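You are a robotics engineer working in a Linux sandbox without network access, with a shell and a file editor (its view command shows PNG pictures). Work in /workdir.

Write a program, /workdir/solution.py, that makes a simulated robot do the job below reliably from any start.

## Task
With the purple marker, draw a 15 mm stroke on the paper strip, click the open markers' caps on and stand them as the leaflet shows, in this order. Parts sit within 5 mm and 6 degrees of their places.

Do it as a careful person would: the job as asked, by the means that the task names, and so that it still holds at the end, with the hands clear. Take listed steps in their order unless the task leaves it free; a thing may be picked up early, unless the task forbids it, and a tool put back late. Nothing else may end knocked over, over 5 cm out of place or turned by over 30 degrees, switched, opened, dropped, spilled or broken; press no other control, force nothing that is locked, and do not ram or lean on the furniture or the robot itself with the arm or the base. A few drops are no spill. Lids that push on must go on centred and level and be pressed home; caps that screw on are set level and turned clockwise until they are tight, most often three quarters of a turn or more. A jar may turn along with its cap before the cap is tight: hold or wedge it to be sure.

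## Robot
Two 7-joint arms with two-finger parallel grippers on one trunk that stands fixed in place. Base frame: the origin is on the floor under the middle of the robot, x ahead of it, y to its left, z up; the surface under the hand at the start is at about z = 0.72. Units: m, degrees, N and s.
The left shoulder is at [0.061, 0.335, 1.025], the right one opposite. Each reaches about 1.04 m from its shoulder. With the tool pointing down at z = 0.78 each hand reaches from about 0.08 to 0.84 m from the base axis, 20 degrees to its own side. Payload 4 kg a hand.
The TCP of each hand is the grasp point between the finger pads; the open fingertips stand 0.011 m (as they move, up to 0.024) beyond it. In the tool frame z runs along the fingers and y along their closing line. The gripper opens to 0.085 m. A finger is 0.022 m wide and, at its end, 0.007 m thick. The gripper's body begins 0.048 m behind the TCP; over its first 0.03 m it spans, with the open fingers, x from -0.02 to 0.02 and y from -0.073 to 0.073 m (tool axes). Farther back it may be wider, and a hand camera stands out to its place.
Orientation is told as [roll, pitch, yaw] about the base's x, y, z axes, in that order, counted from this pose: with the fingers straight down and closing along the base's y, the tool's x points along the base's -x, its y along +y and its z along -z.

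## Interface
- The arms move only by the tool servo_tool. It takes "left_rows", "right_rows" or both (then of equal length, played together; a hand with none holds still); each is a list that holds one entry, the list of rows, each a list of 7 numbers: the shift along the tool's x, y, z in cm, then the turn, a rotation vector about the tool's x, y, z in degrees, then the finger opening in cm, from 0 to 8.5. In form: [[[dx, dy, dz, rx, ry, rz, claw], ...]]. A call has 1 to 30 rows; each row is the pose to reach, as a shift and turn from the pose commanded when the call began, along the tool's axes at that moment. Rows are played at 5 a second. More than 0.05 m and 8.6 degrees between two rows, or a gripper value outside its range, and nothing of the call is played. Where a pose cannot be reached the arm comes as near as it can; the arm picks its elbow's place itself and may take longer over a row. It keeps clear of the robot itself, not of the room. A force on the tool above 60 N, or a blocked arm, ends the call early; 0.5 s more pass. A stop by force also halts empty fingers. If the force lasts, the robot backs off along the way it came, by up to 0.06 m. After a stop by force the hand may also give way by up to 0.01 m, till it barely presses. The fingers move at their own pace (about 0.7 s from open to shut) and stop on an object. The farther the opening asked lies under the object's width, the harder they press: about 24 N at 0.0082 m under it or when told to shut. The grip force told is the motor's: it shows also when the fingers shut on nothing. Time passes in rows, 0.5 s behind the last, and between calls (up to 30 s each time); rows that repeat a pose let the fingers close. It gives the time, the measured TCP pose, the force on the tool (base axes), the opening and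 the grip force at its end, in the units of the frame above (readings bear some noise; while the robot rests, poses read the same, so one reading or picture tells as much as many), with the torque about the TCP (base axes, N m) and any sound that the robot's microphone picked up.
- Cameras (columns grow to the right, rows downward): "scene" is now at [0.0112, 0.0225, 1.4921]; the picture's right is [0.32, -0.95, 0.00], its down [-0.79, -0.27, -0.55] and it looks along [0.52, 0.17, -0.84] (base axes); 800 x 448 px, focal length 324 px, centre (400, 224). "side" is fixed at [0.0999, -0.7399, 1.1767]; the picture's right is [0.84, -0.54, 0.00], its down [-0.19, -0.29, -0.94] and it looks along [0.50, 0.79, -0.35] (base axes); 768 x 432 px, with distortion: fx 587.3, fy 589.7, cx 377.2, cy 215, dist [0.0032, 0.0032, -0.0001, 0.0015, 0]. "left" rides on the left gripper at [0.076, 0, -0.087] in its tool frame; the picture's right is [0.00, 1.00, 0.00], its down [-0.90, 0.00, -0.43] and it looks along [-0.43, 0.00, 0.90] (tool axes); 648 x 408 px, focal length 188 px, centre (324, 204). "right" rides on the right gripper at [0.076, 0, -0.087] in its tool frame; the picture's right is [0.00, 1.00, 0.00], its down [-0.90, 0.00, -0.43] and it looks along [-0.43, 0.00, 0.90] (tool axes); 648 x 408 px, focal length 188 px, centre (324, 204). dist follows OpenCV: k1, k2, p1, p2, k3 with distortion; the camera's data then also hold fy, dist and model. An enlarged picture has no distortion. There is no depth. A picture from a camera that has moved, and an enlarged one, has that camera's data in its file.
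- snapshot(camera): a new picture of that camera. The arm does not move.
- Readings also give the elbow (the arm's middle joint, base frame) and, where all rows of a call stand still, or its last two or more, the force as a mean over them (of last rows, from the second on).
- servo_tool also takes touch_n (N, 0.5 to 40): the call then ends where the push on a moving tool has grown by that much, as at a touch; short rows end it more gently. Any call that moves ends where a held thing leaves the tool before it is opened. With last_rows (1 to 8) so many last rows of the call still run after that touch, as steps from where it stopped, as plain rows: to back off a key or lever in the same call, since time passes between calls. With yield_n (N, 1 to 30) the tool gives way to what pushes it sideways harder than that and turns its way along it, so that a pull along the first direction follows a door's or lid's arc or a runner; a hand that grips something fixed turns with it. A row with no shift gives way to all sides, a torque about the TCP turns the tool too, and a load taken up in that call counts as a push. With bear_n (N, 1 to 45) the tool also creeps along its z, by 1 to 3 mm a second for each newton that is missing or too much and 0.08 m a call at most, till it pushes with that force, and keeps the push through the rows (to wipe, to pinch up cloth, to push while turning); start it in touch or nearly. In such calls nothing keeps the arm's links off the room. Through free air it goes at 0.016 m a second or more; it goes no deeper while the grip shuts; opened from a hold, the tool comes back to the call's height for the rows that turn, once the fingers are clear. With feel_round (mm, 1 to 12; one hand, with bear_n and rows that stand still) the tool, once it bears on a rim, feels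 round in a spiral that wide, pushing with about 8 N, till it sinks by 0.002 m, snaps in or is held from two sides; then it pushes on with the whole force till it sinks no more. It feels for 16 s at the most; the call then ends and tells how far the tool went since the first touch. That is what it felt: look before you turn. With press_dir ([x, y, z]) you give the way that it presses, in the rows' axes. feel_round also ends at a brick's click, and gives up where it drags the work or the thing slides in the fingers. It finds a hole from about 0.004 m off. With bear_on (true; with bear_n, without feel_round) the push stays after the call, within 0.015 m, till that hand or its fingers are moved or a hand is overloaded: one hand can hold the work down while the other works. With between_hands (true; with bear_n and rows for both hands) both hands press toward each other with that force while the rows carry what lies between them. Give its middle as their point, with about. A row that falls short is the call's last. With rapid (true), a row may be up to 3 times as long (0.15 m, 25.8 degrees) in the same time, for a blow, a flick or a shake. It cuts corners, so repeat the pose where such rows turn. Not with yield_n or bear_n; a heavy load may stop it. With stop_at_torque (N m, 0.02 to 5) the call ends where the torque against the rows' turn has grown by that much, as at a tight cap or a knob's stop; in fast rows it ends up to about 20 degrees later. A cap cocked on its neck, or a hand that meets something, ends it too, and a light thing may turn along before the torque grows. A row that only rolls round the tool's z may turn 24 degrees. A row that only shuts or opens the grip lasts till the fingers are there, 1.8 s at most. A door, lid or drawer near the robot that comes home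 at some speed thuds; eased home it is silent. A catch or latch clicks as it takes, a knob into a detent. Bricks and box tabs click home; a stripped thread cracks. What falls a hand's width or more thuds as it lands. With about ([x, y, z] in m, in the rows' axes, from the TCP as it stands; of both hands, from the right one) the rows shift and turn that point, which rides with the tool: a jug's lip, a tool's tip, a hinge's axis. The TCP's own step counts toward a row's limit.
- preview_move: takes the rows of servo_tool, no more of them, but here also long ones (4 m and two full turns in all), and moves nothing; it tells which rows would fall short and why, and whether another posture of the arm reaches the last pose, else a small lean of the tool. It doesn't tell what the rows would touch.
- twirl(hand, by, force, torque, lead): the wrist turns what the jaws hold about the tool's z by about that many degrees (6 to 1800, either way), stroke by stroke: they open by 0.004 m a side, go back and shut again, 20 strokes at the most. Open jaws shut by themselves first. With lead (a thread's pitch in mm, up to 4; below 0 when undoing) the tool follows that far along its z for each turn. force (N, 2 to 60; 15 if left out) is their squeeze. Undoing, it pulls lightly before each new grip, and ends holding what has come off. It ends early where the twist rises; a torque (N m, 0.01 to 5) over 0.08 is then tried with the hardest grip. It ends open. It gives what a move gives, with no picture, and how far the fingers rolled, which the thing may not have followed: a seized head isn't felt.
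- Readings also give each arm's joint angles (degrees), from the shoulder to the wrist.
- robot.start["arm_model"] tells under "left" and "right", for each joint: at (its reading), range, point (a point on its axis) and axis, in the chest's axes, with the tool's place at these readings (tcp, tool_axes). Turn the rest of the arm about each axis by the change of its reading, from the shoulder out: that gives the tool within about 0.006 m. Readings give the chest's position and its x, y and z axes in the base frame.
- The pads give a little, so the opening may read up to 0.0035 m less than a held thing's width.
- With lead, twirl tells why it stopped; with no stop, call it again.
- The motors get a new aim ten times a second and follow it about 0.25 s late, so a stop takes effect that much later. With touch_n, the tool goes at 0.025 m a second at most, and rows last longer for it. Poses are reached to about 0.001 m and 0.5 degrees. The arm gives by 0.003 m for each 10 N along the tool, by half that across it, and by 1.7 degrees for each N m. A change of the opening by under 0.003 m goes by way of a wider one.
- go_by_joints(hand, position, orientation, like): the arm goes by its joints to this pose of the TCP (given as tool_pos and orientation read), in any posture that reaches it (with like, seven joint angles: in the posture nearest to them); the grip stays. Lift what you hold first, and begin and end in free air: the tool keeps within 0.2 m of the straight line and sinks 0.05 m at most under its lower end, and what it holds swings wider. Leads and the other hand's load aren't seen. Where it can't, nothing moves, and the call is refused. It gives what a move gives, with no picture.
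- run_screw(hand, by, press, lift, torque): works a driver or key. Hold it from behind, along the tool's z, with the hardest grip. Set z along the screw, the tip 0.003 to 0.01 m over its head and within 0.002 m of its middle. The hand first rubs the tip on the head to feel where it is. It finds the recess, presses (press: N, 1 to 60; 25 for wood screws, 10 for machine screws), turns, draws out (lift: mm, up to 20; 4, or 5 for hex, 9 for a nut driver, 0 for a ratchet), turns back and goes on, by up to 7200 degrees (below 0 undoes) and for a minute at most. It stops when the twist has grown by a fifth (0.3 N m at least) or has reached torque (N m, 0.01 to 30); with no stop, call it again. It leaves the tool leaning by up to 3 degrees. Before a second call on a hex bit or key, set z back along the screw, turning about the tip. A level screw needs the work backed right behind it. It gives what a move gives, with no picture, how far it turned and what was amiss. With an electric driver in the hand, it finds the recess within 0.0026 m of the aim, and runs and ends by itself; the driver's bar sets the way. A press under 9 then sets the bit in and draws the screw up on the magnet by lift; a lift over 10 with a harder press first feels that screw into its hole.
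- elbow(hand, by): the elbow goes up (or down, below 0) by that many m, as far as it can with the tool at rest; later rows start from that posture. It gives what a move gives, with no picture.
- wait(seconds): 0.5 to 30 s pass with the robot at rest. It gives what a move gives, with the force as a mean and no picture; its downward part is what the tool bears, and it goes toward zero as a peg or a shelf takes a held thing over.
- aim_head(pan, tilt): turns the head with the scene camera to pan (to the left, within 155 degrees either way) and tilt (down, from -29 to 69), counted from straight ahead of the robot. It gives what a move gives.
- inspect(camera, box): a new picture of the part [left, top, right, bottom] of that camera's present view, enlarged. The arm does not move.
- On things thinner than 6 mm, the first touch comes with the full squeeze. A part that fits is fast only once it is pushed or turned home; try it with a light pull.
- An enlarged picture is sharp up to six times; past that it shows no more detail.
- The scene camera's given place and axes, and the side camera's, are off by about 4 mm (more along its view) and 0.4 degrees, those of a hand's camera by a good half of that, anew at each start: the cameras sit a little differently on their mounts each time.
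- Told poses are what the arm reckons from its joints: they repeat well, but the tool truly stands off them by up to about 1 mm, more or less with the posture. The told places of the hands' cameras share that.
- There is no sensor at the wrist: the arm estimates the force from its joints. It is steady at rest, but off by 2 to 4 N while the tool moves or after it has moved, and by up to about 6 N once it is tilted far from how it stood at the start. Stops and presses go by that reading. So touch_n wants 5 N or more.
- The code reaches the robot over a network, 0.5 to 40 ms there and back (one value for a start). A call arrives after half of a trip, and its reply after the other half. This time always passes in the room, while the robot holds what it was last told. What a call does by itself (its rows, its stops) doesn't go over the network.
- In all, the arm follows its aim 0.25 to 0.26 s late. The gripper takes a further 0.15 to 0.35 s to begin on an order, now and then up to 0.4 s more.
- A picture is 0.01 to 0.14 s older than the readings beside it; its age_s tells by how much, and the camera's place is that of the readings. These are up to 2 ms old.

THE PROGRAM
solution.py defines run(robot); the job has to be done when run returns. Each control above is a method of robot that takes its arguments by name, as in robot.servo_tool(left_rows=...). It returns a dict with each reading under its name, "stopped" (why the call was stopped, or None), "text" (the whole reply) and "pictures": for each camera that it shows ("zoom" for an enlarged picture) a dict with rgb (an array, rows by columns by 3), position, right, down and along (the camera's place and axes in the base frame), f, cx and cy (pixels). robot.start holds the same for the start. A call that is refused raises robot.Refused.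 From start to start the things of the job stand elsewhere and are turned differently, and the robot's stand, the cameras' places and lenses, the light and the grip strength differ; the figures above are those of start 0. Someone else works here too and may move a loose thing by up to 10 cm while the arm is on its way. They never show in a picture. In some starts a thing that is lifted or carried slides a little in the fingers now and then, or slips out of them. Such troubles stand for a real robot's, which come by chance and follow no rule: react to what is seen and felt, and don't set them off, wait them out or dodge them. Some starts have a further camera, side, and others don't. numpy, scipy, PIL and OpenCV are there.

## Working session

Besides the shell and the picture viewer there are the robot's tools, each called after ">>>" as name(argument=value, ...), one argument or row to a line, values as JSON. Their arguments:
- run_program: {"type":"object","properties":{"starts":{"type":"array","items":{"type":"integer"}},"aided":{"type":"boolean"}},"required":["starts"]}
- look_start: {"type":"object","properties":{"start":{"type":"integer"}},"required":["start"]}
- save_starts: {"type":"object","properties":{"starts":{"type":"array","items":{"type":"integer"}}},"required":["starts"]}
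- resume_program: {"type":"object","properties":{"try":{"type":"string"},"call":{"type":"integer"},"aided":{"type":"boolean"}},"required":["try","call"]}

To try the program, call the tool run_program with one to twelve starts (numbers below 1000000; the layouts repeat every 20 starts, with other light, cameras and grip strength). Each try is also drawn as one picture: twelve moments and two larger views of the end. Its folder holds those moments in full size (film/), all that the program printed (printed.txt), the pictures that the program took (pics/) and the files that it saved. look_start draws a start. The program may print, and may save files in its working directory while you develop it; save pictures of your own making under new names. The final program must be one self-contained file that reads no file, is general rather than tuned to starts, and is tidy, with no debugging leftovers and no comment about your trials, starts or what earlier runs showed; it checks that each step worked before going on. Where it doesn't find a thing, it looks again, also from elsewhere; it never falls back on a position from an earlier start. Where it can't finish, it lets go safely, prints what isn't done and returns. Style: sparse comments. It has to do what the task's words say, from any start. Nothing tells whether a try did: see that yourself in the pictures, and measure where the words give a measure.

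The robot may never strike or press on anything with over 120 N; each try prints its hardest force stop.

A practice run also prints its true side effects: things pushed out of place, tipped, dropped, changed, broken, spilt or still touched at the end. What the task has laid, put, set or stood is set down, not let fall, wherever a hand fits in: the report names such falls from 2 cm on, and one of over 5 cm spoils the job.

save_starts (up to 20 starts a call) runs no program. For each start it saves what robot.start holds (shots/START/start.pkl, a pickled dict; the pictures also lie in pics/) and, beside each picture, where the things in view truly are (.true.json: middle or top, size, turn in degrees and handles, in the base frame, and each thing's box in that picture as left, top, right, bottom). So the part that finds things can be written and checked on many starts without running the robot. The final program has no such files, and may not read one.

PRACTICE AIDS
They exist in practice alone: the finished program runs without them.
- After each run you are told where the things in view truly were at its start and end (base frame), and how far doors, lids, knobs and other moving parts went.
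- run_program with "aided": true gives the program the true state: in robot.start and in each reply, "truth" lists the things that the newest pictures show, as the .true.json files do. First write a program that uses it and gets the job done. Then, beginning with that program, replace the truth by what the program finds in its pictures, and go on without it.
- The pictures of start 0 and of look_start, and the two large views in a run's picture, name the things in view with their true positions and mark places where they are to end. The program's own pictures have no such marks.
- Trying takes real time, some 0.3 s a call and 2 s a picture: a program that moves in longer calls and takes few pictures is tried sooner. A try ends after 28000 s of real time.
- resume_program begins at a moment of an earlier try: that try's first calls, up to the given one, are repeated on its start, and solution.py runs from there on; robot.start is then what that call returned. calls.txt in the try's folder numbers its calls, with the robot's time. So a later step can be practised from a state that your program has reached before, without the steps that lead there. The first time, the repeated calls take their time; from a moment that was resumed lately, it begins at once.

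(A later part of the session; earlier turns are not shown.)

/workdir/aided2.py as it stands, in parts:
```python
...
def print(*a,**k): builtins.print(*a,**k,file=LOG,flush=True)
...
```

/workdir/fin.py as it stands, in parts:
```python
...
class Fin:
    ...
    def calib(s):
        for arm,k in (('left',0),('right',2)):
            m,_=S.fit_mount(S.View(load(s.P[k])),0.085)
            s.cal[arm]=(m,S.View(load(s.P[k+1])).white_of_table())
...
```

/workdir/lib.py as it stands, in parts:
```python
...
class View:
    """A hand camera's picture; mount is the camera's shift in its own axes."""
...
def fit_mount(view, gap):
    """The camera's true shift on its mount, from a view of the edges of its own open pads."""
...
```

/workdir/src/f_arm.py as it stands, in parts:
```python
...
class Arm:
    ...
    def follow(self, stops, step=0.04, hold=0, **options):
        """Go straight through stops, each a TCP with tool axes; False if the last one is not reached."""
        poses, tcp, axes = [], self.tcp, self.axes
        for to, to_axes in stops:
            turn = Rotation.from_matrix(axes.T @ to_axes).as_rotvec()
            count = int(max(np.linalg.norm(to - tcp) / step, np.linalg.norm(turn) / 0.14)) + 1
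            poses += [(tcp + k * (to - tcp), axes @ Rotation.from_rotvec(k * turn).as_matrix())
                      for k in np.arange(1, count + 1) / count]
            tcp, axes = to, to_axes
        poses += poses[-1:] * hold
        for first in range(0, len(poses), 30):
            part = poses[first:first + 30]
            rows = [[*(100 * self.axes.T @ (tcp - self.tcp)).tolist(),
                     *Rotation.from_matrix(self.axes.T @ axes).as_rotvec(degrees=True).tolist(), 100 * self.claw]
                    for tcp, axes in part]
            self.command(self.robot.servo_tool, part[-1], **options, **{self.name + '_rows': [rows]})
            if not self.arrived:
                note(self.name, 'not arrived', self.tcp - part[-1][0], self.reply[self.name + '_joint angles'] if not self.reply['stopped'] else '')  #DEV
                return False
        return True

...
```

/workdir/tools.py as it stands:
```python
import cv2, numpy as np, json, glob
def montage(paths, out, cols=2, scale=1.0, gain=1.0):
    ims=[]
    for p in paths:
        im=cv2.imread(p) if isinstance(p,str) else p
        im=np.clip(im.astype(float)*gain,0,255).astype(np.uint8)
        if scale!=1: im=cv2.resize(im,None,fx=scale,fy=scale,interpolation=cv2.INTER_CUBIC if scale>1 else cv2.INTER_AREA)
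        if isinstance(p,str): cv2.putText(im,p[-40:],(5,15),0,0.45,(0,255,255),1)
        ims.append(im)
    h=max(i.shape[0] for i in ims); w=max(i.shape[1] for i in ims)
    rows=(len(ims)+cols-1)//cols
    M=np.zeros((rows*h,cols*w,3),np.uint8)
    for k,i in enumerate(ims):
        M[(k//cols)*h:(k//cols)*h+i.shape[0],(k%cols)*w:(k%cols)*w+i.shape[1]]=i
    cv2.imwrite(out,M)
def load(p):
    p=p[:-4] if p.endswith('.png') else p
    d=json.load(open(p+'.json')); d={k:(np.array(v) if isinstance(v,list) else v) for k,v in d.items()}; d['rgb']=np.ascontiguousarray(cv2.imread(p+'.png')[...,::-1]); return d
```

>>> run_program(
  starts=[140990,523911,487132,522793,464214,518875,204716,970797,676458,432779],
)

```text
start 140990: the program ran to its end; ended at 1253 s after 717 calls; force stops 0; side effects: none; picture: runs/036_start140990/film.png
truly, at the start (base frame, m): purple marker middle [0.518, -0.216, 0.738], turned -88.0 degrees; paper strip middle [0.625, -0.027, 0.726], its own corners [[0.476, 0.018, 0.72], [0.477, -0.075, 0.738], [0.774, -0.071, 0.741], [0.773, 0.023, 0.724]], 100% lying open; bamboo stand middle [0.572, 0.063, 0.745], turned -23.0 degrees; yellow marker middle [0.521, -0.309, 0.738], turned -88.0 degrees; orange marker middle [0.517, -0.154, 0.738], turned -88.0 degrees; pink marker middle [0.522, -0.371, 0.738], turned -88.0 degrees; lime marker middle [0.52, -0.278, 0.738], turned -88.0 degrees; teal marker middle [0.517, -0.185, 0.738], turned -88.0 degrees; brown marker middle [0.522, -0.339, 0.738], turned -88.0 degrees; grey marker middle [0.519, -0.247, 0.738], turned -88.0 degrees; yellow marker cap middle [0.502, 0.327, 0.745], turned -88.0 degrees; orange marker cap middle [0.547, 0.286, 0.745], turned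 -88.0 degrees; pink marker cap middle [0.5, 0.411, 0.745], turned -88.0 degrees; purple marker cap middle [0.545, 0.37, 0.745], turned -88.0 degrees; lime marker cap middle [0.503, 0.285, 0.745], turned -88.0 degrees; teal marker cap middle [0.544, 0.412, 0.745], turned -88.0 degrees
truly, at the end (base frame, m): purple marker middle [0.64, 0.066, 0.796], turned 34.0 degrees; paper strip middle [0.626, -0.028, 0.724], its own corners [[0.476, 0.017, 0.723], [0.478, -0.077, 0.734], [0.775, -0.073, 0.73], [0.773, 0.023, 0.722]], 100% lying open; bamboo stand middle [0.571, 0.063, 0.745], turned -23.0 degrees; yellow marker middle [0.524, 0.115, 0.794], turned 33.0 degrees; orange marker middle [0.563, 0.099, 0.795], turned -11.0 degrees; pink marker middle [0.602, 0.083, 0.795], turned 9.0 degrees; lime marker middle [0.506, 0.072, 0.795], turned 11.0 degrees; teal marker middle [0.545, 0.056, 0.795], turned 11.0 degrees; brown marker middle [0.583, 0.04, 0.796], turned -36.0 degrees; grey marker middle [0.622, 0.023, 0.796], turned -14.0 degrees; yellow marker cap middle [0.523, 0.116, 0.849], turned -83.0 degrees; orange marker cap middle [0.562, 0.099, 0.85], turned -85.0 degrees; pink marker cap middle [0.601, 0.083, 0.851], turned -89.0 degrees; purple marker cap middle [0.639, 0.067, 0.851], turned -86.0 degrees; lime marker cap middle [0.505, 0.073, 0.85], turned -83.0 degrees; teal marker cap middle [0.544, 0.057, 0.851], turned -85.0 degrees
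All done.

start 523911: the program ran to its end; ended at 1333 s after 739 calls; force stops 0; side effects: none; picture: runs/036_start523911/film.png
truly, at the start (base frame, m): purple marker middle [0.454, -0.086, 0.738], turned -88.0 degrees; paper strip middle [0.575, 0.073, 0.724], its own corners [[0.426, 0.12, 0.722], [0.426, 0.026, 0.736], [0.723, 0.031, 0.742], [0.723, 0.122, 0.72]], 100% lying open; bamboo stand middle [0.496, 0.181, 0.745], turned -19.0 degrees; yellow marker middle [0.458, -0.179, 0.738], turned -88.0 degrees; orange marker middle [0.452, -0.024, 0.738], turned -88.0 degrees; pink marker middle [0.46, -0.241, 0.738], turned -88.0 degrees; lime marker middle [0.457, -0.148, 0.738], turned -88.0 degrees; teal marker middle [0.453, -0.055, 0.738], turned -88.0 degrees; brown marker middle [0.459, -0.209, 0.738], turned -88.0 degrees; grey marker middle [0.455, -0.117, 0.738], turned -88.0 degrees; yellow marker cap middle [0.431, 0.456, 0.745], turned -88.0 degrees; orange marker cap middle [0.476, 0.416, 0.745], turned -88.0 degrees; pink marker cap middle [0.427, 0.54, 0.745], turned -88.0 degrees; purple marker cap middle [0.473, 0.5, 0.745], turned -88.0 degrees; lime marker cap middle [0.432, 0.415, 0.745], turned -88.0 degrees; teal marker cap middle [0.471, 0.542, 0.745], turned -88.0 degrees
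truly, at the end (base frame, m): purple marker middle [0.564, 0.189, 0.796], turned 9.0 degrees; paper strip middle [0.575, 0.072, 0.724], its own corners [[0.426, 0.118, 0.722], [0.427, 0.025, 0.736], [0.723, 0.031, 0.743], [0.723, 0.122, 0.72]], 100% lying open; bamboo stand middle [0.496, 0.181, 0.744], turned -19.0 degrees; yellow marker middle [0.445, 0.229, 0.794], turned 34.0 degrees; orange marker middle [0.485, 0.215, 0.795], turned -13.0 degrees; pink marker middle [0.524, 0.202, 0.796], turned 11.0 degrees; lime marker middle [0.43, 0.185, 0.794], turned 11.0 degrees; teal marker middle [0.47, 0.172, 0.795], turned 11.0 degrees; brown marker middle [0.51, 0.158, 0.796], turned -36.0 degrees; grey marker middle [0.549, 0.145, 0.796], turned -14.0 degrees; yellow marker cap middle [0.444, 0.229, 0.85], turned -82.0 degrees; orange marker cap middle [0.484, 0.216, 0.85], turned -87.0 degrees; pink marker cap middle [0.523, 0.203, 0.851], turned -85.0 degrees; purple marker cap middle [0.563, 0.189, 0.852], turned -110.0 degrees; lime marker cap middle [0.429, 0.185, 0.849], turned -85.0 degrees; teal marker cap middle [0.469, 0.172, 0.85], turned -86.0 degrees
All done.

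start 487132: the program ran to its end; ended at 1304 s after 709 calls; force stops 0; side effects: none; picture: runs/036_start487132/film.png
truly, at the start (base frame, m): purple marker middle [0.549, -0.07, 0.738], turned -90.0 degrees; paper strip middle [0.675, 0.072, 0.726], its own corners [[0.527, 0.121, 0.72], [0.526, 0.029, 0.742], [0.823, 0.025, 0.737], [0.824, 0.119, 0.72]], 100% lying open; bamboo stand middle [0.644, 0.211, 0.743], turned 73.0 degrees; yellow marker middle [0.549, -0.163, 0.738], turned -90.0 degrees; orange marker middle [0.549, -0.008, 0.738], turned -90.0 degrees; pink marker middle [0.55, -0.225, 0.738], turned -90.0 degrees; lime marker middle [0.549, -0.132, 0.738], turned -90.0 degrees; teal marker middle [0.549, -0.039, 0.738], turned -90.0 degrees; brown marker middle [0.549, -0.192, 0.738], turned -90.0 degrees; grey marker middle [0.549, -0.101, 0.738], turned -90.0 degrees; yellow marker cap middle [0.545, 0.474, 0.745], turned -90.0 degrees; orange marker cap middle [0.589, 0.432, 0.745], turned -90.0 degrees; pink marker cap middle [0.545, 0.558, 0.745], turned -90.0 degrees; purple marker cap middle [0.589, 0.516, 0.745], turned -90.0 degrees; lime marker cap middle [0.545, 0.432, 0.745], turned -90.0 degrees; teal marker cap middle [0.589, 0.558, 0.745], turned -90.0 degrees
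truly, at the end (base frame, m): purple marker middle [0.633, 0.28, 0.794], turned 10.0 degrees; paper strip middle [0.675, 0.073, 0.726], its own corners [[0.527, 0.122, 0.72], [0.526, 0.03, 0.742], [0.823, 0.025, 0.737], [0.824, 0.119, 0.72]], 100% lying open; bamboo stand middle [0.644, 0.211, 0.743], turned 73.0 degrees; yellow marker middle [0.597, 0.159, 0.794], turned 31.0 degrees; orange marker middle [0.61, 0.199, 0.794], turned -13.0 degrees; pink marker middle [0.621, 0.24, 0.794], turned 12.0 degrees; lime marker middle [0.642, 0.146, 0.794], turned 12.0 degrees; teal marker middle [0.653, 0.187, 0.794], turned 11.0 degrees; brown marker middle [0.666, 0.227, 0.794], turned -35.0 degrees; grey marker middle [0.677, 0.267, 0.794], turned -13.0 degrees; yellow marker cap middle [0.597, 0.159, 0.849], turned -94.0 degrees; orange marker cap middle [0.609, 0.199, 0.849], turned -87.0 degrees; pink marker cap middle [0.621, 0.24, 0.849], turned -85.0 degrees; purple marker cap middle [0.633, 0.28, 0.849], turned -112.0 degrees; lime marker cap middle [0.641, 0.147, 0.85], turned -84.0 degrees; teal marker cap middle [0.653, 0.187, 0.85], turned -87.0 degrees
All done.

start 522793: the program ran to its end; ended at 1867 s after 1136 calls; force stops 0; side effects: none; picture: runs/036_start522793/film.png
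truly, at the start (base frame, m): purple marker middle [0.598, -0.187, 0.738], turned -91.0 degrees; paper strip middle [0.725, -0.028, 0.724], its own corners [[0.576, 0.018, 0.722], [0.577, -0.076, 0.736], [0.874, -0.072, 0.733], [0.873, 0.023, 0.721]], 100% lying open; bamboo stand middle [0.596, 0.085, 0.743], turned -24.0 degrees; yellow marker middle [0.596, -0.28, 0.738], turned -91.0 degrees; orange marker middle [0.6, -0.125, 0.738], turned -91.0 degrees; pink marker middle [0.595, -0.342, 0.738], turned -91.0 degrees; lime marker middle [0.597, -0.249, 0.738], turned -91.0 degrees; teal marker middle [0.599, -0.156, 0.738], turned -91.0 degrees; brown marker middle [0.595, -0.309, 0.738], turned -91.0 degrees; grey marker middle [0.598, -0.218, 0.738], turned -91.0 degrees; yellow marker cap middle [0.609, 0.356, 0.745], turned -91.0 degrees; orange marker cap middle [0.652, 0.313, 0.745], turned -91.0 degrees; pink marker cap middle [0.611, 0.44, 0.745], turned -91.0 degrees; purple marker cap middle [0.654, 0.397, 0.745], turned -91.0 degrees; lime marker cap middle [0.608, 0.314, 0.745], turned -91.0 degrees; teal marker cap middle [0.655, 0.439, 0.745], turned -91.0 degrees
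truly, at the end (base frame, m): purple marker middle [0.665, 0.086, 0.794], turned 54.0 degrees; paper strip middle [0.726, -0.027, 0.724], its own corners [[0.576, 0.018, 0.722], [0.578, -0.076, 0.736], [0.875, -0.071, 0.732], [0.873, 0.024, 0.721]], 100% lying open; bamboo stand middle [0.596, 0.085, 0.743], turned -24.0 degrees; yellow marker middle [0.551, 0.138, 0.794], turned 33.0 degrees; orange marker middle [0.589, 0.12, 0.794], turned -13.0 degrees; pink marker middle [0.627, 0.102, 0.794], turned 9.0 degrees; lime marker middle [0.532, 0.095, 0.794], turned 8.0 degrees; teal marker middle [0.599, -0.158, 0.738], turned -91.0 degrees; brown marker middle [0.608, 0.06, 0.794], turned -37.0 degrees; grey marker middle [0.647, 0.045, 0.794], turned -13.0 degrees; yellow marker cap middle [0.551, 0.138, 0.849], turned -90.0 degrees; orange marker cap middle [0.589, 0.12, 0.849], turned -90.0 degrees; pink marker cap middle [0.627, 0.102, 0.849], turned -91.0 degrees; purple marker cap middle [0.665, 0.086, 0.849], turned -69.0 degrees; lime marker cap middle [0.532, 0.095, 0.849], turned -92.0 degrees; teal marker cap middle [0.708, 0.438, 0.728], turned 167.0 degrees
the orange cap did not click on; looking again
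the lime cap did not click on; looking again
the lime cap did not click on; looking again
the teal cap did not click on; looking again
the teal cap did not click on; looking again
the teal cap did not click on; looking again
the teal cap did not click on; looking again
the teal cap did not click on; looking again
the teal cap did not click on; looking again
the left fingers missed; looking on
the teal cap is not where it was; looking again
the left fingers missed; looking on
the teal cap is not where it was; looking again
the left fingers missed; looking on
the teal cap is not where it was; looking again
something is in the way of the teal cap; looking on
the teal cap is not where it was; looking again
the left fingers missed; looking on
the teal cap is not where it was; looking again
the teal cap is not where it was; looking again
Not done: cap the teal marker, stand the teal marker

start 464214: the program ran to its end; ended at 1255 s after 717 calls; force stops 0; side effects: none; picture: runs/036_start464214/film.png
truly, at the start (base frame, m): purple marker middle [0.531, -0.146, 0.738], turned -90.0 degrees; paper strip middle [0.675, 0.023, 0.724], its own corners [[0.526, 0.069, 0.72], [0.527, -0.024, 0.738], [0.824, -0.022, 0.733], [0.823, 0.073, 0.72]], 100% lying open; bamboo stand middle [0.561, 0.212, 0.743], turned 76.0 degrees; yellow marker middle [0.53, -0.239, 0.738], turned -90.0 degrees; orange marker middle [0.531, -0.084, 0.738], turned -90.0 degrees; pink marker middle [0.529, -0.301, 0.738], turned -91.0 degrees; lime marker middle [0.53, -0.208, 0.738], turned -91.0 degrees; teal marker middle [0.531, -0.115, 0.738], turned -91.0 degrees; brown marker middle [0.53, -0.269, 0.738], turned -91.0 degrees; grey marker middle [0.53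, -0.177, 0.738], turned -90.0 degrees; yellow marker cap middle [0.534, 0.397, 0.745], turned -91.0 degrees; orange marker cap middle [0.577, 0.355, 0.745], turned -91.0 degrees; pink marker cap middle [0.534, 0.481, 0.745], turned -91.0 degrees; purple marker cap middle [0.578, 0.439, 0.745], turned -91.0 degrees; lime marker cap middle [0.533, 0.355, 0.745], turned -91.0 degrees; teal marker cap middle [0.578, 0.481, 0.745], turned -91.0 degrees
truly, at the end (base frame, m): purple marker middle [0.548, 0.28, 0.794], turned 34.0 degrees; paper strip middle [0.675, 0.023, 0.724], its own corners [[0.526, 0.068, 0.72], [0.528, -0.025, 0.738], [0.825, -0.022, 0.733], [0.823, 0.073, 0.72]], 100% lying open; bamboo stand middle [0.561, 0.212, 0.743], turned 76.0 degrees; yellow marker middle [0.517, 0.157, 0.794], turned 35.0 degrees; orange marker middle [0.527, 0.198, 0.794], turned -11.0 degrees; pink marker middle [0.537, 0.239, 0.794], turned 9.0 degrees; lime marker middle [0.562, 0.147, 0.794], turned 10.0 degrees; teal marker middle [0.572, 0.187, 0.794], turned 9.0 degrees; brown marker middle [0.581, 0.228, 0.794], turned -35.0 degrees; grey marker middle [0.592, 0.269, 0.794], turned -11.0 degrees; yellow marker cap middle [0.517, 0.157, 0.849], turned -87.0 degrees; orange marker cap middle [0.527, 0.198, 0.849], turned -84.0 degrees; pink marker cap middle [0.537, 0.239, 0.849], turned -91.0 degrees; purple marker cap middle [0.548, 0.28, 0.849], turned -91.0 degrees; lime marker cap middle [0.562, 0.147, 0.849], turned -89.0 degrees; teal marker cap middle [0.572, 0.187, 0.849], turned -90.0 degrees
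All done.

start 518875: the program ran to its end; ended at 1239 s after 711 calls; force stops 0; side effects: none; picture: runs/036_start518875/film.png
truly, at the start (base frame, m): purple marker middle [0.568, -0.157, 0.738], turned -95.0 degrees; paper strip middle [0.724, 0.023, 0.724], its own corners [[0.575, 0.069, 0.72], [0.577, -0.025, 0.738], [0.874, -0.021, 0.735], [0.872, 0.073, 0.72]], 100% lying open; bamboo stand middle [0.606, 0.134, 0.743], turned -11.0 degrees; yellow marker middle [0.56, -0.25, 0.738], turned -95.0 degrees; orange marker middle [0.573, -0.095, 0.738], turned -95.0 degrees; pink marker middle [0.555, -0.312, 0.738], turned -95.0 degrees; lime marker middle [0.563, -0.219, 0.738], turned -95.0 degrees; teal marker middle [0.571, -0.126, 0.738], turned -95.0 degrees; brown marker middle [0.558, -0.279, 0.738], turned -95.0 degrees; grey marker middle [0.565, -0.188, 0.738], turned -95.0 degrees; yellow marker cap middle [0.612, 0.384, 0.745], turned -95.0 degrees; orange marker cap middle [0.653, 0.339, 0.745], turned -95.0 degrees; pink marker cap middle [0.619, 0.468, 0.745], turned -95.0 degrees; purple marker cap middle [0.66, 0.423, 0.745], turned -95.0 degrees; lime marker cap middle [0.609, 0.343, 0.745], turned -95.0 degrees; teal marker cap middle [0.663, 0.464, 0.745], turned -95.0 degrees
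truly, at the end (base frame, m): purple marker middle [0.673, 0.151, 0.794], turned 29.0 degrees; paper strip middle [0.724, 0.02, 0.724], its own corners [[0.575, 0.069, 0.72], [0.575, -0.024, 0.738], [0.872, -0.027, 0.733], [0.872, 0.068, 0.72]], 98% lying open; bamboo stand middle [0.606, 0.134, 0.743], turned -11.0 degrees; yellow marker middle [0.55, 0.174, 0.794], turned 29.0 degrees; orange marker middle [0.591, 0.166, 0.794], turned -14.0 degrees; pink marker middle [0.632, 0.158, 0.794], turned 6.0 degrees; lime marker middle [0.541, 0.128, 0.794], turned 6.0 degrees; teal marker middle [0.582, 0.121, 0.794], turned 10.0 degrees; brown marker middle [0.623, 0.113, 0.794], turned -34.0 degrees; grey marker middle [0.664, 0.105, 0.794], turned -13.0 degrees; yellow marker cap middle [0.55, 0.174, 0.849], turned -101.0 degrees; orange marker cap middle [0.591, 0.166, 0.849], turned -90.0 degrees; pink marker cap middle [0.632, 0.158, 0.849], turned -99.0 degrees; purple marker cap middle [0.673, 0.151, 0.849], turned -98.0 degrees; lime marker cap middle [0.541, 0.128, 0.849], turned -102.0 degrees; teal marker cap middle [0.582, 0.121, 0.849], turned -96.0 degrees
All done.

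start 204716: the program ran to its end; ended at 1289 s after 722 calls; force stops 0; side effects: none; picture: runs/036_start204716/film.png
truly, at the start (base frame, m): purple marker middle [0.529, -0.164, 0.738], turned -88.0 degrees; paper strip middle [0.625, 0.023, 0.724], its own corners [[0.476, 0.069, 0.72], [0.477, -0.024, 0.738], [0.774, -0.022, 0.733], [0.773, 0.073, 0.72]], 100% lying open; bamboo stand middle [0.492, 0.143, 0.743], turned 36.0 degrees; yellow marker middle [0.532, -0.257, 0.738], turned -88.0 degrees; orange marker middle [0.527, -0.102, 0.738], turned -88.0 degrees; pink marker middle [0.534, -0.319, 0.738], turned -88.0 degrees; lime marker middle [0.531, -0.226, 0.738], turned -88.0 degrees; teal marker middle [0.528, -0.133, 0.738], turned -88.0 degrees; brown marker middle [0.533, -0.286, 0.738], turned -88.0 degrees; grey marker middle [0.53, -0.195, 0.738], turned -88.0 degrees; yellow marker cap middle [0.509, 0.379, 0.745], turned -88.0 degrees; orange marker cap middle [0.554, 0.339, 0.745], turned -88.0 degrees; pink marker cap middle [0.506, 0.463, 0.745], turned -88.0 degrees; purple marker cap middle [0.552, 0.423, 0.745], turned -88.0 degrees; lime marker cap middle [0.51, 0.337, 0.745], turned -88.0 degrees; teal marker cap middle [0.55, 0.464, 0.745], turned -88.0 degrees
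truly, at the end (base frame, m): purple marker middle [0.527, 0.204, 0.794], turned 33.0 degrees; paper strip middle [0.625, 0.02, 0.724], its own corners [[0.476, 0.069, 0.72], [0.476, -0.024, 0.738], [0.773, -0.027, 0.733], [0.773, 0.068, 0.72]], 98% lying open; bamboo stand middle [0.492, 0.143, 0.743], turned 36.0 degrees; yellow marker middle [0.423, 0.13, 0.794], turned 33.0 degrees; orange marker middle [0.459, 0.155, 0.794], turned -13.0 degrees; pink marker middle [0.493, 0.18, 0.794], turned 12.0 degrees; lime marker middle [0.452, 0.093, 0.794], turned 12.0 degrees; teal marker middle [0.486, 0.118, 0.794], turned 10.0 degrees; brown marker middle [0.519, 0.142, 0.794], turned -37.0 degrees; grey marker middle [0.553, 0.166, 0.794], turned -12.0 degrees; yellow marker cap middle [0.423, 0.13, 0.849], turned -83.0 degrees; orange marker cap middle [0.459, 0.155, 0.849], turned -85.0 degrees; pink marker cap middle [0.493, 0.18, 0.849], turned -85.0 degrees; purple marker cap middle [0.527, 0.204, 0.849], turned -85.0 degrees; lime marker cap middle [0.452, 0.093, 0.849], turned -84.0 degrees; teal marker cap middle [0.486, 0.118, 0.849], turned -86.0 degrees
All done.

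start 970797: the program ran to its end; ended at 1282 s after 720 calls; force stops 0; side effects: none; picture: runs/036_start970797/film.png
truly, at the start (base frame, m): purple marker middle [0.527, -0.198, 0.738], turned -92.0 degrees; paper strip middle [0.675, -0.028, 0.724], its own corners [[0.525, 0.017, 0.722], [0.527, -0.076, 0.735], [0.824, -0.073, 0.733], [0.822, 0.022, 0.72]], 100% lying open; bamboo stand middle [0.548, 0.074, 0.743], turned -126.0 degrees; yellow marker middle [0.524, -0.291, 0.738], turned -92.0 degrees; orange marker middle [0.529, -0.136, 0.738], turned -92.0 degrees; pink marker middle [0.522, -0.353, 0.738], turned -92.0 degrees; lime marker middle [0.525, -0.26, 0.738], turned -92.0 degrees; teal marker middle [0.528, -0.167, 0.738], turned -92.0 degrees; brown marker middle [0.523, -0.32, 0.738], turned -92.0 degrees; grey marker middle [0.526, -0.229, 0.738], turned -92.0 degrees; yellow marker cap middle [0.541, 0.345, 0.745], turned -92.0 degrees; orange marker cap middle [0.584, 0.302, 0.745], turned -92.0 degrees; pink marker cap middle [0.544, 0.429, 0.745], turned -92.0 degrees; purple marker cap middle [0.586, 0.386, 0.745], turned -92.0 degrees; lime marker cap middle [0.54, 0.303, 0.745], turned -92.0 degrees; teal marker cap middle [0.588, 0.428, 0.745], turned -92.0 degrees
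truly, at the end (base frame, m): purple marker middle [0.534, 0.005, 0.794], turned 31.0 degrees; paper strip middle [0.675, -0.028, 0.724], its own corners [[0.526, 0.017, 0.722], [0.528, -0.077, 0.736], [0.825, -0.072, 0.733], [0.823, 0.022, 0.72]], 100% lying open; bamboo stand middle [0.549, 0.074, 0.743], turned -126.0 degrees; yellow marker middle [0.609, 0.108, 0.794], turned 31.0 degrees; orange marker middle [0.585, 0.074, 0.794], turned -13.0 degrees; pink marker middle [0.559, 0.04, 0.794], turned 9.0 degrees; lime marker middle [0.572, 0.135, 0.794], turned 8.0 degrees; teal marker middle [0.547, 0.101, 0.794], turned 10.0 degrees; brown marker middle [0.523, 0.068, 0.794], turned -36.0 degrees; grey marker middle [0.497, 0.034, 0.794], turned -14.0 degrees; yellow marker cap middle [0.609, 0.108, 0.849], turned -93.0 degrees; orange marker cap middle [0.585, 0.074, 0.849], turned -89.0 degrees; pink marker cap middle [0.559, 0.04, 0.849], turned -91.0 degrees; purple marker cap middle [0.534, 0.005, 0.849], turned -92.0 degrees; lime marker cap middle [0.572, 0.135, 0.849], turned -92.0 degrees; teal marker cap middle [0.547, 0.101, 0.849], turned -90.0 degrees
All done.

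start 676458: the program ran to its end; ended at 1262 s after 711 calls; force stops 0; side effects: none; picture: runs/036_start676458/film.png
truly, at the start (base frame, m): purple marker middle [0.6, -0.141, 0.738], turned -89.0 degrees; paper strip middle [0.725, 0.023, 0.724], its own corners [[0.576, 0.068, 0.722], [0.578, -0.025, 0.738], [0.875, -0.021, 0.734], [0.873, 0.074, 0.72]], 100% lying open; bamboo stand middle [0.607, 0.128, 0.743], turned 111.0 degrees; yellow marker middle [0.602, -0.234, 0.738], turned -89.0 degrees; orange marker middle [0.599, -0.079, 0.738], turned -89.0 degrees; pink marker middle [0.604, -0.296, 0.738], turned -89.0 degrees; lime marker middle [0.602, -0.203, 0.738], turned -89.0 degrees; teal marker middle [0.6, -0.11, 0.738], turned -89.0 degrees; brown marker middle [0.603, -0.263, 0.738], turned -89.0 degrees; grey marker middle [0.601, -0.172, 0.738], turned -89.0 degrees; yellow marker cap middle [0.586, 0.402, 0.745], turned -89.0 degrees; orange marker cap middle [0.631, 0.361, 0.745], turned -89.0 degrees; pink marker cap middle [0.584, 0.486, 0.745], turned -89.0 degrees; purple marker cap middle [0.629, 0.445, 0.745], turned -89.0 degrees; lime marker cap middle [0.587, 0.36, 0.745], turned -89.0 degrees; teal marker cap middle [0.628, 0.487, 0.745], turned -89.0 degrees
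truly, at the end (base frame, m): purple marker middle [0.557, 0.177, 0.794], turned 32.0 degrees; paper strip middle [0.725, 0.023, 0.724], its own corners [[0.576, 0.068, 0.722], [0.578, -0.025, 0.738], [0.875, -0.021, 0.734], [0.873, 0.074, 0.72]], 100% lying open; bamboo stand middle [0.607, 0.128, 0.743], turned 111.0 degrees; yellow marker middle [0.602, 0.059, 0.794], turned 31.0 degrees; orange marker middle [0.587, 0.098, 0.794], turned -12.0 degrees; pink marker middle [0.572, 0.137, 0.794], turned 10.0 degrees; lime marker middle [0.645, 0.076, 0.794], turned 9.0 degrees; teal marker middle [0.63, 0.115, 0.794], turned 10.0 degrees; brown marker middle [0.615, 0.153, 0.794], turned -35.0 degrees; grey marker middle [0.6, 0.193, 0.794], turned -12.0 degrees; yellow marker cap middle [0.602, 0.059, 0.849], turned -96.0 degrees; orange marker cap middle [0.587, 0.098, 0.849], turned -84.0 degrees; pink marker cap middle [0.572, 0.137, 0.849], turned -87.0 degrees; purple marker cap middle [0.557, 0.177, 0.849], turned -90.0 degrees; lime marker cap middle [0.645, 0.076, 0.849], turned -92.0 degrees; teal marker cap middle [0.63, 0.115, 0.849], turned -89.0 degrees
All done.

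start 432779: the program ran to its end; ended at 1240 s after 723 calls; force stops 0; side effects: none; picture: runs/036_start432779/film.png
truly, at the start (base frame, m): purple marker middle [0.635, -0.245, 0.738], turned -88.0 degrees; paper strip middle [0.725, -0.077, 0.724], its own corners [[0.576, -0.032, 0.72], [0.577, -0.124, 0.738], [0.874, -0.122, 0.733], [0.873, -0.027, 0.72]], 100% lying open; bamboo stand middle [0.642, 0.077, 0.744], turned 157.0 degrees; yellow marker middle [0.638, -0.338, 0.738], turned -88.0 degrees; orange marker middle [0.634, -0.183, 0.738], turned -88.0 degrees; pink marker middle [0.64, -0.4, 0.738], turned -88.0 degrees; lime marker middle [0.637, -0.307, 0.738], turned -88.0 degrees; teal marker middle [0.635, -0.214, 0.738], turned -88.0 degrees; brown marker middle [0.639, -0.367, 0.738], turned -88.0 degrees; grey marker middle [0.636, -0.275, 0.738], turned -88.0 degrees; yellow marker cap middle [0.619, 0.298, 0.745], turned -88.0 degrees; orange marker cap middle [0.664, 0.258, 0.745], turned -88.0 degrees; pink marker cap middle [0.616, 0.382, 0.745], turned -88.0 degrees; purple marker cap middle [0.662, 0.342, 0.745], turned -88.0 degrees; lime marker cap middle [0.62, 0.256, 0.745], turned -88.0 degrees; teal marker cap middle [0.66, 0.384, 0.745], turned -88.0 degrees
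truly, at the end (base frame, m): purple marker middle [0.572, 0.075, 0.794], turned 33.0 degrees; paper strip middle [0.725, -0.077, 0.724], its own corners [[0.576, -0.033, 0.72], [0.578, -0.126, 0.738], [0.875, -0.12, 0.733], [0.873, -0.026, 0.72]], 100% lying open; bamboo stand middle [0.642, 0.076, 0.744], turned 157.0 degrees; yellow marker middle [0.687, 0.025, 0.796], turned 33.0 degrees; orange marker middle [0.649, 0.042, 0.795], turned -15.0 degrees; pink marker middle [0.61, 0.059, 0.795], turned 10.0 degrees; lime marker middle [0.706, 0.067, 0.796], turned 9.0 degrees; teal marker middle [0.667, 0.083, 0.796], turned 10.0 degrees; brown marker middle [0.629, 0.1, 0.795], turned -35.0 degrees; grey marker middle [0.59, 0.117, 0.794], turned -12.0 degrees; yellow marker cap middle [0.686, 0.025, 0.851], turned -89.0 degrees; orange marker cap middle [0.648, 0.042, 0.851], turned -90.0 degrees; pink marker cap middle [0.609, 0.059, 0.85], turned -84.0 degrees; purple marker cap middle [0.571, 0.074, 0.849], turned -87.0 degrees; lime marker cap middle [0.705, 0.067, 0.852], turned -83.0 degrees; teal marker cap middle [0.666, 0.083, 0.851], turned -87.0 degrees
All done.
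```

```bash
cd /workdir; python3 fin.py 522793 0 135 | awk '{printf "%s:%s ", $1, $0; print ""}' | sed 's/_zoom.png//; s/{}//' | cut -d: -f2 | awk 'NR<=5 || ($0 ~ /0\.9[45]|1\.0[78]/)' | head -70
```

```text
0 005 [0.64 0.38 1.02] 582  
1 008 [0.448 0.414 1.02 ] 418  
2 013 [ 0.639 -0.28   1.021] 582  
3 016 [ 0.44  -0.279  1.02 ] 419  
4 018 [0.479 0.146 1.02 ] 377  
17 085 [0.533 0.079 1.077] 935  
18 086 [0.544 0.055 0.946] 230  
25 133 [0.53  0.079 1.077] 935  
26 134 [0.545 0.058 0.945] 230  
27 139 [0.531 0.078 1.076] 936  
28 140 [0.543 0.054 0.946] 234  
35 185 [0.532 0.079 1.076] 935  
36 186 [0.544 0.057 0.946] 230  
37 206 [0.532 0.078 1.073] 935  
38 207 [0.543 0.055 0.945] 234  
45 250 [0.531 0.077 1.076] 935  
46 251 [0.545 0.056 0.947] 230  
53 294 [0.531 0.08  1.078] 935  
54 295 [0.546 0.057 0.948] 230  
55 300 [0.531 0.079 1.076] 935  
56 301 [0.544 0.056 0.946] 232  
57 320 [0.532 0.079 1.075] 935  
58 321 [0.543 0.054 0.947] 233  
59 340 [0.532 0.078 1.075] 935  
60 341 [0.544 0.054 0.947] 233  
67 383 [0.532 0.077 1.075] 935  
68 384 [0.544 0.055 0.946] 230  
69 403 [0.533 0.079 1.077] 935  
70 404 [0.544 0.056 0.947] 232  
71 409 [0.53  0.078 1.075] 936  
72 410 [0.544 0.056 0.946] 232  
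73 428 [0.53  0.078 1.075] 936  
74 429 [0.544 0.056 0.947] 231  
75 448 [0.531 0.08  1.075] 935  
76 449 [0.543 0.056 0.946] 232  
77 468 [0.531 0.079 1.074] 935  
78 469 [0.544 0.056 0.947] 234  
79 488 [0.53  0.078 1.075] 936  
80 489 [0.544 0.055 0.946] 234  
85 576 [0.532 0.076 1.076] 935  
86 577 [0.543 0.057 0.945] 230  
93 618 [0.532 0.078 1.076] 935  
94 619 [0.543 0.057 0.945] 230  
```

```bash
cd /workdir && python3 -c "
from fin import *
a=Fin('522793')
montage([a.P[k] for k in (67,68,73,74,0,2)],'tmp/a.png',2,0.95,1.2)
a.calib(); print(a.cal)
for arm,k in (('left',0),('right',2)): print(S.fit_mount(S.View(load(a.P[k])),0.085))
"; awk '$1>=325 && $1<=440' runs/036_start522793/calls.txt | tr '\n' ';' | sed 's/servo_tool/sv/g; s/ s / /g'
```

```text
{'left': (array([ 1.24617290e-04, -1.20695605e-03, -3.84277923e-05]), array([0.93956044, 1.00894454, 1.05154639])), 'right': (array([0.00176052, 0.00037903, 0.00066207]), array([0.93842365, 1.01898734, 1.04201681]))}
(array([ 1.24617290e-04, -1.20695605e-03, -3.84277923e-05]), 0.6940782070159912)
(array([0.00176052, 0.00037903, 0.00066207]), 0.6593703627586365)
325 581.7 sv;326 581.7 inspect;327 588.6 sv;328 589.7 sv;329 595.0 sv;330 595.0 inspect;331 596.2 sv;332 598.1 sv;333 599.6 sv;334 603.1 sv;335 606.3 sv;336 607.9 sv;337 610.5 sv;338 610.5 inspect;339 610.5 inspect;340 612.5 sv;341 615.1 sv;342 617.8 sv;343 618.8 wait;344 619.7 sv;345 622.8 sv;346 623.9 sv;347 625.0 wait;348 625.9 sv;349 629.8 sv;350 630.8 wait;351 632.5 sv;352 633.4 sv;353 634.3 sv;354 638.4 sv;355 639.3 sv;356 642.6 sv;357 642.6 inspect;358 642.6 inspect;359 645.3 sv;360 646.0 sv;361 646.7 sv;362 646.8 inspect;363 646.8 inspect;364 649.0 sv;365 651.6 sv;366 654.3 sv;367 655.3 wait;368 656.2 sv;369 658.6 sv;370 659.7 sv;371 660.7 wait;372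 661.6 sv;373 665.5 sv;374 666.5 wait;375 667.5 sv;376 668.4 sv;377 669.3 sv;378 672.6 sv;379 674.3 sv;380 677.0 sv;381 677.0 inspect;382 677.0 inspect;383 679.1 sv;384 681.7 sv;385 684.4 sv;386 685.4 wait;387 686.3 sv;388 688.9 sv;389 690.0 sv;390 691.0 wait;391 691.9 sv;392 695.8 sv;393 696.9 wait;394 697.8 sv;395 698.7 sv;396 699.6 sv;397 703.6 sv;398 704.5 sv;399 707.8 sv;400 707.8 inspect;401 707.8 inspect;402 710.5 sv;403 713.1 sv;404 716.0 sv;405 717.0 wait;406 717.9 sv;407 720.2 sv;408 721.3 sv;409 722.4 wait;410 723.3 sv;411 727.2 sv;412 728.2 wait;413 729.1 sv;414 730.1 sv;415 731.1 sv;416 735.1 sv;417 736.0 sv;418 738.6 sv;419 738.6 inspect;420 738.6 inspect;421 740.4 sv;422 742.9 sv;423 745.6 sv;424 746.6 wait;425 747.5 sv;426 749.9 sv;427 751.0 sv;428 752.0 wait;429 752.9 sv;430 756.9 sv;431 757.9 wait;432 758.8 sv;433 759.7 sv;434 760.6 sv;435 764.0 sv;436 765.6 sv;437 768.2 sv;438 768.2 inspect;439 768.2 inspect;440 770.4 sv;
```

View /workdir/tmp/a.png

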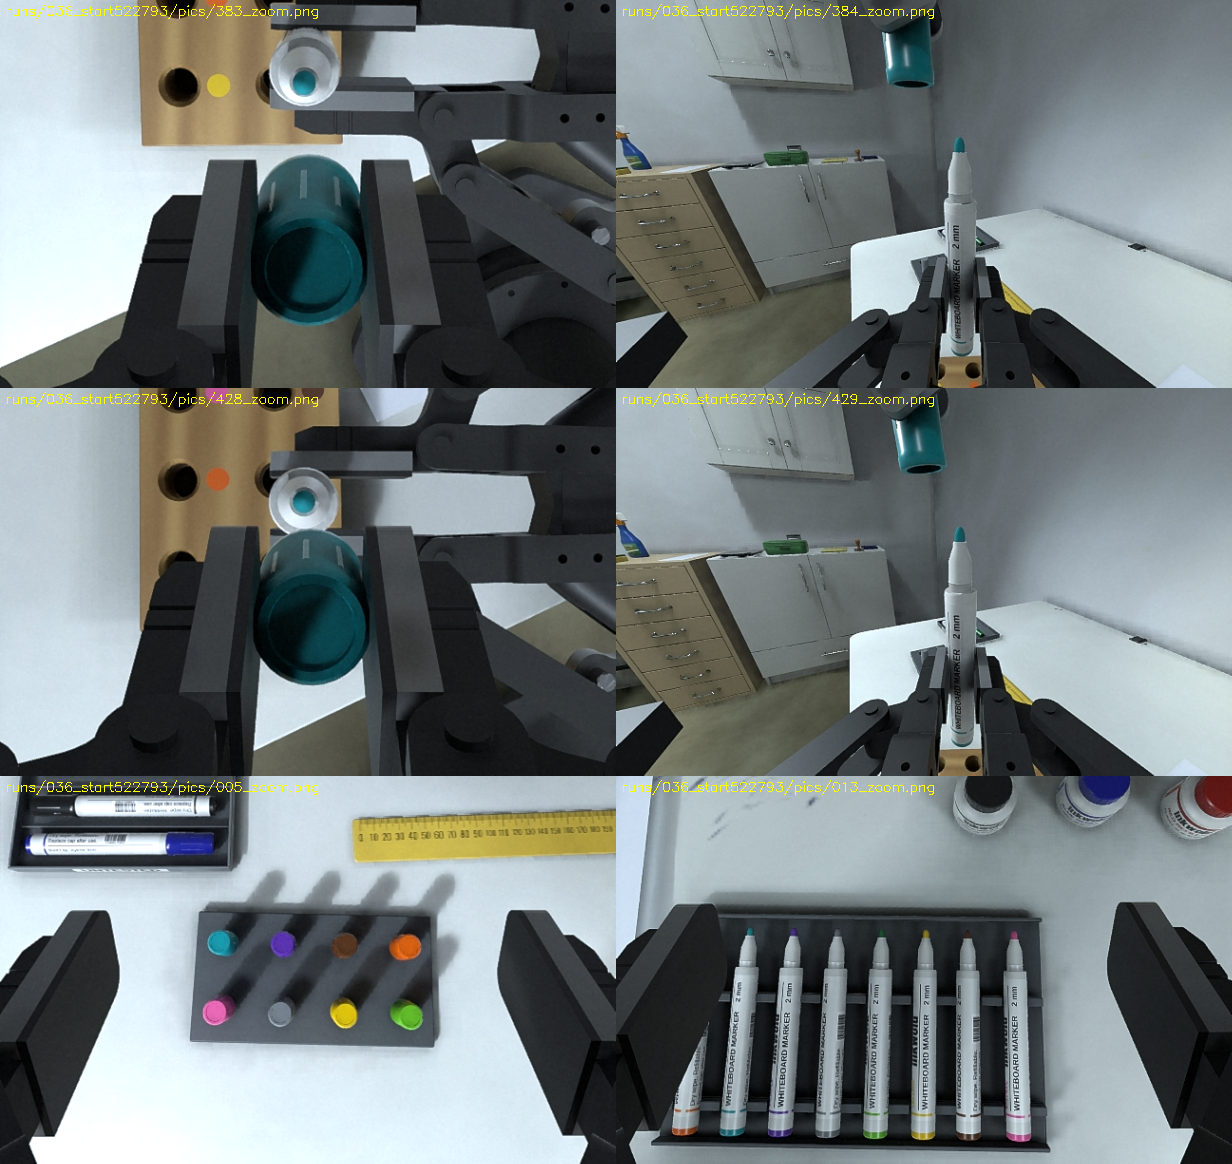

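```bash
cd /workdir && cat > solution.py <<'EOF'
import numpy as np
def show(tag, r):
    print(tag, r.get('stopped'), r.get('heard'), *[(k, r[k]) for k in ('left_tool_pos','left_orientation','left_contact_force','left_ft_torque','left_finger_gap','left_gripper_force','right_tool_pos','right_orientation','right_contact_force','right_finger_gap','right_gripper_force')])
def run(robot):
    show('start', robot.start)
    robot.inspect(camera='right', box=[224, 40, 424, 166])
    robot.inspect(camera='left', box=[260, 150, 390, 232])
    robot.snapshot(camera='right')
    from scipy.spatial.transform import Rotation
    ax = Rotation.from_euler('xyz', robot.start['left_orientation'], degrees=True).as_matrix() @ np.diag([-1., 1, -1])
    d = (ax.T @ [0, 0, -0.1]).tolist()
    for k in range(8):
        show(k, robot.servo_tool(left_rows=[[[*d, 0, 0, 0, 0]] * 3]))
    robot.inspect(camera='right', box=[224, 40, 424, 166])
EOF
grep -h -B1 -A2 "snap" runs/035_start433/log.txt | cut -c1-260 | head -24; grep -n "def cap(self" -A22 src/g_job.py
```

```text
389/p107 meet ([-58.7  -0.2  17.1] [ 1.     0.    -0.011]) 0.505 ([-8.3 -0.1 37.2] [ 0.355  0.    -0.935]) 0.6555
391/p107   >> servo_tool t 714.3 None snap
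391/p107 click [  2.3   0.3 -31.2] snap [-1.6, 3.2, 10.9]
395/p107 left joints [1.5, 12.1, 20.0, 102.1, -22.1, 53.5, 53.6]
397/p108   marker [ 595.1 -342.5  738.9   -1.6] 0.79 pink
--
430/p115 meet ([-58.1  -0.   14.1] [1.    0.    0.008]) 0.508 ([-6.7  0.  35.4] [ 0.348  0.    -0.938]) 0.6386
432/p115   >> servo_tool t 790.8 None snap
432/p115 click [  1.1  -1.1 -30.2] snap [-0.5, 1.6, 10.1]
436/p115 left joints [7.3, 12.5, 27.3, 102.2, -24.4, 54.3, 56.0]
438/p116   marker [ 594.9 -342.1  739.3   -1.6] 0.79 pink
--
471/p123 meet ([-58.4  -0.1  14. ] [1.    0.    0.011]) 0.5013 ([-6.2  0.  35.7] [ 0.347  0.    -0.938]) 0.5861
473/p123   >> servo_tool t 868.6 None snap
473/p123 click [  0.9  -1.3 -30.8] snap [0.1, 1.9, 10.7]
477/p123 left joints [13.1, 12.8, 34.3, 102.3, -25.9, 54.9, 57.6]
479/p124   marker [ 599.6 -158.1  738.4   -1.5] 0.8 teal
--
512/p131 meet ([-58.4   0.1  14. ] [1.   0.   0.01]) 0.5408 ([-7.6 -0.  35.9] [ 0.343  0.    -0.94 ]) 0.6333
514/p131   >> servo_tool t 946.2 None snap
514/p131 click [  0.9  -0.8 -31. ] snap [-1.6, 1.2, 10.8]
518/p131 left joints [18.1, 13.3, 40.7, 102.8, -27.9, 55.6, 59.1]
520/p132   marker [ 599.3 -158.4  738.3   -1.6] 0.8 teal
--
289:    def cap(self, name):
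290-        """Push the cap on till it snaps; both hands then hold the marker."""
291-        left = self.left
292-        self.take_cap(name)
293-        self.take_marker(name)
294-        self.line_up()
295-        marker, axes = self.right.held(), self.left_axes()
296-        nib = marker.foot + MARKER.length * marker.axis
297-        left.go(left.pose_for(0, nib + 0.008 * marker.axis, axes, marker.axis), hold=1)
298-        left.follow([left.pose_for(0, nib - 0.038 * marker.axis, axes, marker.axis)], step=0.005, touch_n=14)
299-        note('click', left.held().foot - nib, left.reply.get('heard'), left.reply['left_contact_force'])  #DEV
300-        if 'snap' not in str(left.reply.get('heard')):
301-            left.go((left.tcp + (0.02 + (nib - left.held().foot) @ marker.axis) * marker.axis, left.axes), step=0.005)
302-            raise Setback(f'the {name} cap did not click on')
303-        self.tray.open.remove(name)
304-        left.grip = Pose(left.grip.foot - BARREL * left.grip.axis, left.grip.axis)
305-
306-    def pass_to_right(self):
307-        """The right hand takes over the capped marker by its barrel."""
308-        left, right = self.left, self.right
309-        if right.grip is None:
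310-            left.travel(*left.pose_for(MARKER.length, MEETING, self.left_axes()))
311-            marker, right.claw = left.held(), 0.04
```

>>> resume_program(
  try="036_start522793",
  call=341,
)

```text
start 522793: the program ran to its end; ended at 624 s after 12 calls; force stops 0; side effects: set teal is still touched; set teal/cap is still touched; picture: runs/037_start522793/film.png
truly, at the start (base frame, m): purple marker middle [0.598, -0.187, 0.738], turned -91.0 degrees; paper strip middle [0.725, -0.028, 0.724], its own corners [[0.576, 0.018, 0.722], [0.577, -0.076, 0.736], [0.874, -0.072, 0.733], [0.873, 0.023, 0.721]], 100% lying open; bamboo stand middle [0.596, 0.085, 0.743], turned -24.0 degrees; yellow marker middle [0.596, -0.28, 0.738], turned -91.0 degrees; orange marker middle [0.6, -0.125, 0.738], turned -91.0 degrees; pink marker middle [0.595, -0.342, 0.738], turned -91.0 degrees; lime marker middle [0.597, -0.249, 0.738], turned -91.0 degrees; teal marker middle [0.599, -0.156, 0.738], turned -91.0 degrees; brown marker middle [0.595, -0.309, 0.738], turned -91.0 degrees; grey marker middle [0.598, -0.218, 0.738], turned -91.0 degrees; yellow marker cap middle [0.609, 0.356, 0.745], turned -91.0 degrees; orange marker cap middle [0.652, 0.313, 0.745], turned -91.0 degrees; pink marker cap middle [0.611, 0.44, 0.745], turned -91.0 degrees; purple marker cap middle [0.654, 0.397, 0.745], turned -91.0 degrees; lime marker cap middle [0.608, 0.314, 0.745], turned -91.0 degrees; teal marker cap middle [0.655, 0.439, 0.745], turned -91.0 degrees
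truly, at the end (base frame, m): purple marker middle [0.594, -0.188, 0.738], turned -91.0 degrees; paper strip middle [0.726, -0.027, 0.724], its own corners [[0.576, 0.018, 0.722], [0.578, -0.076, 0.736], [0.875, -0.071, 0.732], [0.873, 0.024, 0.721]], 100% lying open; bamboo stand middle [0.596, 0.085, 0.743], turned -24.0 degrees; yellow marker middle [0.593, -0.281, 0.738], turned -91.0 degrees; orange marker middle [0.596, -0.126, 0.738], turned -91.0 degrees; pink marker middle [0.591, -0.342, 0.738], turned -91.0 degrees; lime marker middle [0.594, -0.249, 0.738], turned -91.0 degrees; teal marker middle [0.553, 0.068, 0.947], turned 6.0 degrees; brown marker middle [0.596, -0.31, 0.738], turned -91.0 degrees; grey marker middle [0.597, -0.217, 0.738], turned -91.0 degrees; yellow marker cap middle [0.648, -0.282, 0.738], turned -91.0 degrees; orange marker cap middle [0.651, -0.126, 0.738], turned -91.0 degrees; pink marker cap middle [0.647, -0.343, 0.738], turned -91.0 degrees; purple marker cap middle [0.649, -0.189, 0.738], turned -91.0 degrees; lime marker cap middle [0.649, -0.25, 0.738], turned -91.0 degrees; teal marker cap middle [0.554, 0.068, 1.002], turned -92.0 degrees
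5.2, 154.6]) ('left_contact_force', [-1.1, 2.5, 13.1]) ('left_ft_torque', [0.04, 0.3, -0.17]) ('left_finger_gap', 0.0164) ('left_gripper_force', 31.1) ('right_tool_pos', [0.5462, 0.0547, 0.9425]) ('right_orientation', [-70.2, 89.6, 174.4]) ('right_contact_force', [-0.9, -1.3, -12.8]) ('right_finger_gap', 0.0151) ('right_gripper_force', 30.8)
3 None None ('left_tool_pos', [0.5475, 0.0712, 1.0243]) ('left_orientation', [-0.3, 25.3, 154.6]) ('left_contact_force', [-1.4, 2.9, 13.7]) ('left_ft_torque', [-0.02, 0.37, -0.21]) ('left_finger_gap', 0.0164) ('left_gripper_force', 30.7) ('right_tool_pos', [0.5462, 0.0546, 0.9422]) ('right_orientation', [-66.0, 89.6, 178.6]) ('right_contact_force', [-0.6, -1.5, -13.5]) ('right_finger_gap', 0.0151) ('right_gripper_force', 30.7)
4 None None ('left_tool_pos', [0.548, 0.0709, 1.0238]) ('left_orientation', [-0.3, 25.4, 154.7]) ('left_contact_force', [-2.3, 3.5, 14.5]) ('left_ft_torque', [0.01, 0.22, -0.25]) ('left_finger_gap', 0.0164) ('left_gripper_force', 30.9) ('right_tool_pos', [0.5465, 0.0544, 0.9418]) ('right_orientation', [-62.3, 89.5, -177.8]) ('right_contact_force', [-0.8, -1.4, -14.1]) ('right_finger_gap', 0.0151) ('right_gripper_force', 31.2)
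5 None None ('left_tool_pos', [0.5481, 0.0706, 1.0234]) ('left_orientation', [-0.2, 25.4, 154.6]) ('left_contact_force', [-2.3, 3.8, 14.7]) ('left_ft_torque', [-0.06, 0.29, -0.26]) ('left_finger_gap', 0.0164) ('left_gripper_force', 30.8) ('right_tool_pos', [0.5464, 0.0541, 0.9414]) ('right_orientation', [-61.6, 89.4, -177.1]) ('right_contact_force', [-0.3, -1.1, -14.6]) ('right_finger_gap', 0.0151) ('right_gripper_force', 31.0)
6 None None ('left_tool_pos', [0.5484, 0.0707, 1.0225]) ('left_orientation', [-0.2, 25.5, 154.7]) ('left_contact_force', [-2.9, 2.7, 15.4]) ('left_ft_torque', [-0.05, 0.12, -0.16]) ('left_finger_gap', 0.0164) ('left_gripper_force', 30.7) ('right_tool_pos', [0.5465, 0.0541, 0.9407]) ('right_orientation', [-56.4, 89.3, -171.9]) ('right_contact_force', [-0.1, -0.4, -15.9]) ('right_finger_gap', 0.0151) ('right_gripper_force', 31.1)
7 None None ('left_tool_pos', [0.548, 0.0709, 1.0223]) ('left_orientation', [-0.2, 25.6, 154.7]) ('left_contact_force', [-1.8, 2.6, 15.6]) ('left_ft_torque', [-0.08, 0.17, -0.04]) ('left_finger_gap', 0.0164) ('left_gripper_force', 30.8) ('right_tool_pos', [0.5462, 0.0543, 0.9406]) ('right_orientation', [-53.9, 89.3, -169.4]) ('right_contact_force', [-0.1, -0.2, -16.3]) ('right_finger_gap', 0.0151) ('right_gripper_force', 31.0)
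```

```bash
cd /workdir && cp solution.py probe1.py && python3 strip.py && cmp solution.py keep/final_033.py && echo restored; ls runs | tail -2; ls runs/037*/pics | tail -12
```

```text
unused {'_', '__init__'}
undefined set()
1252 lines; []
restored
036_start970797
037_start522793
389_zoom.json
389_zoom.png
390_zoom.json
390_zoom.png
391_right.json
391_right.png
400_zoom.json
400_zoom.png
```

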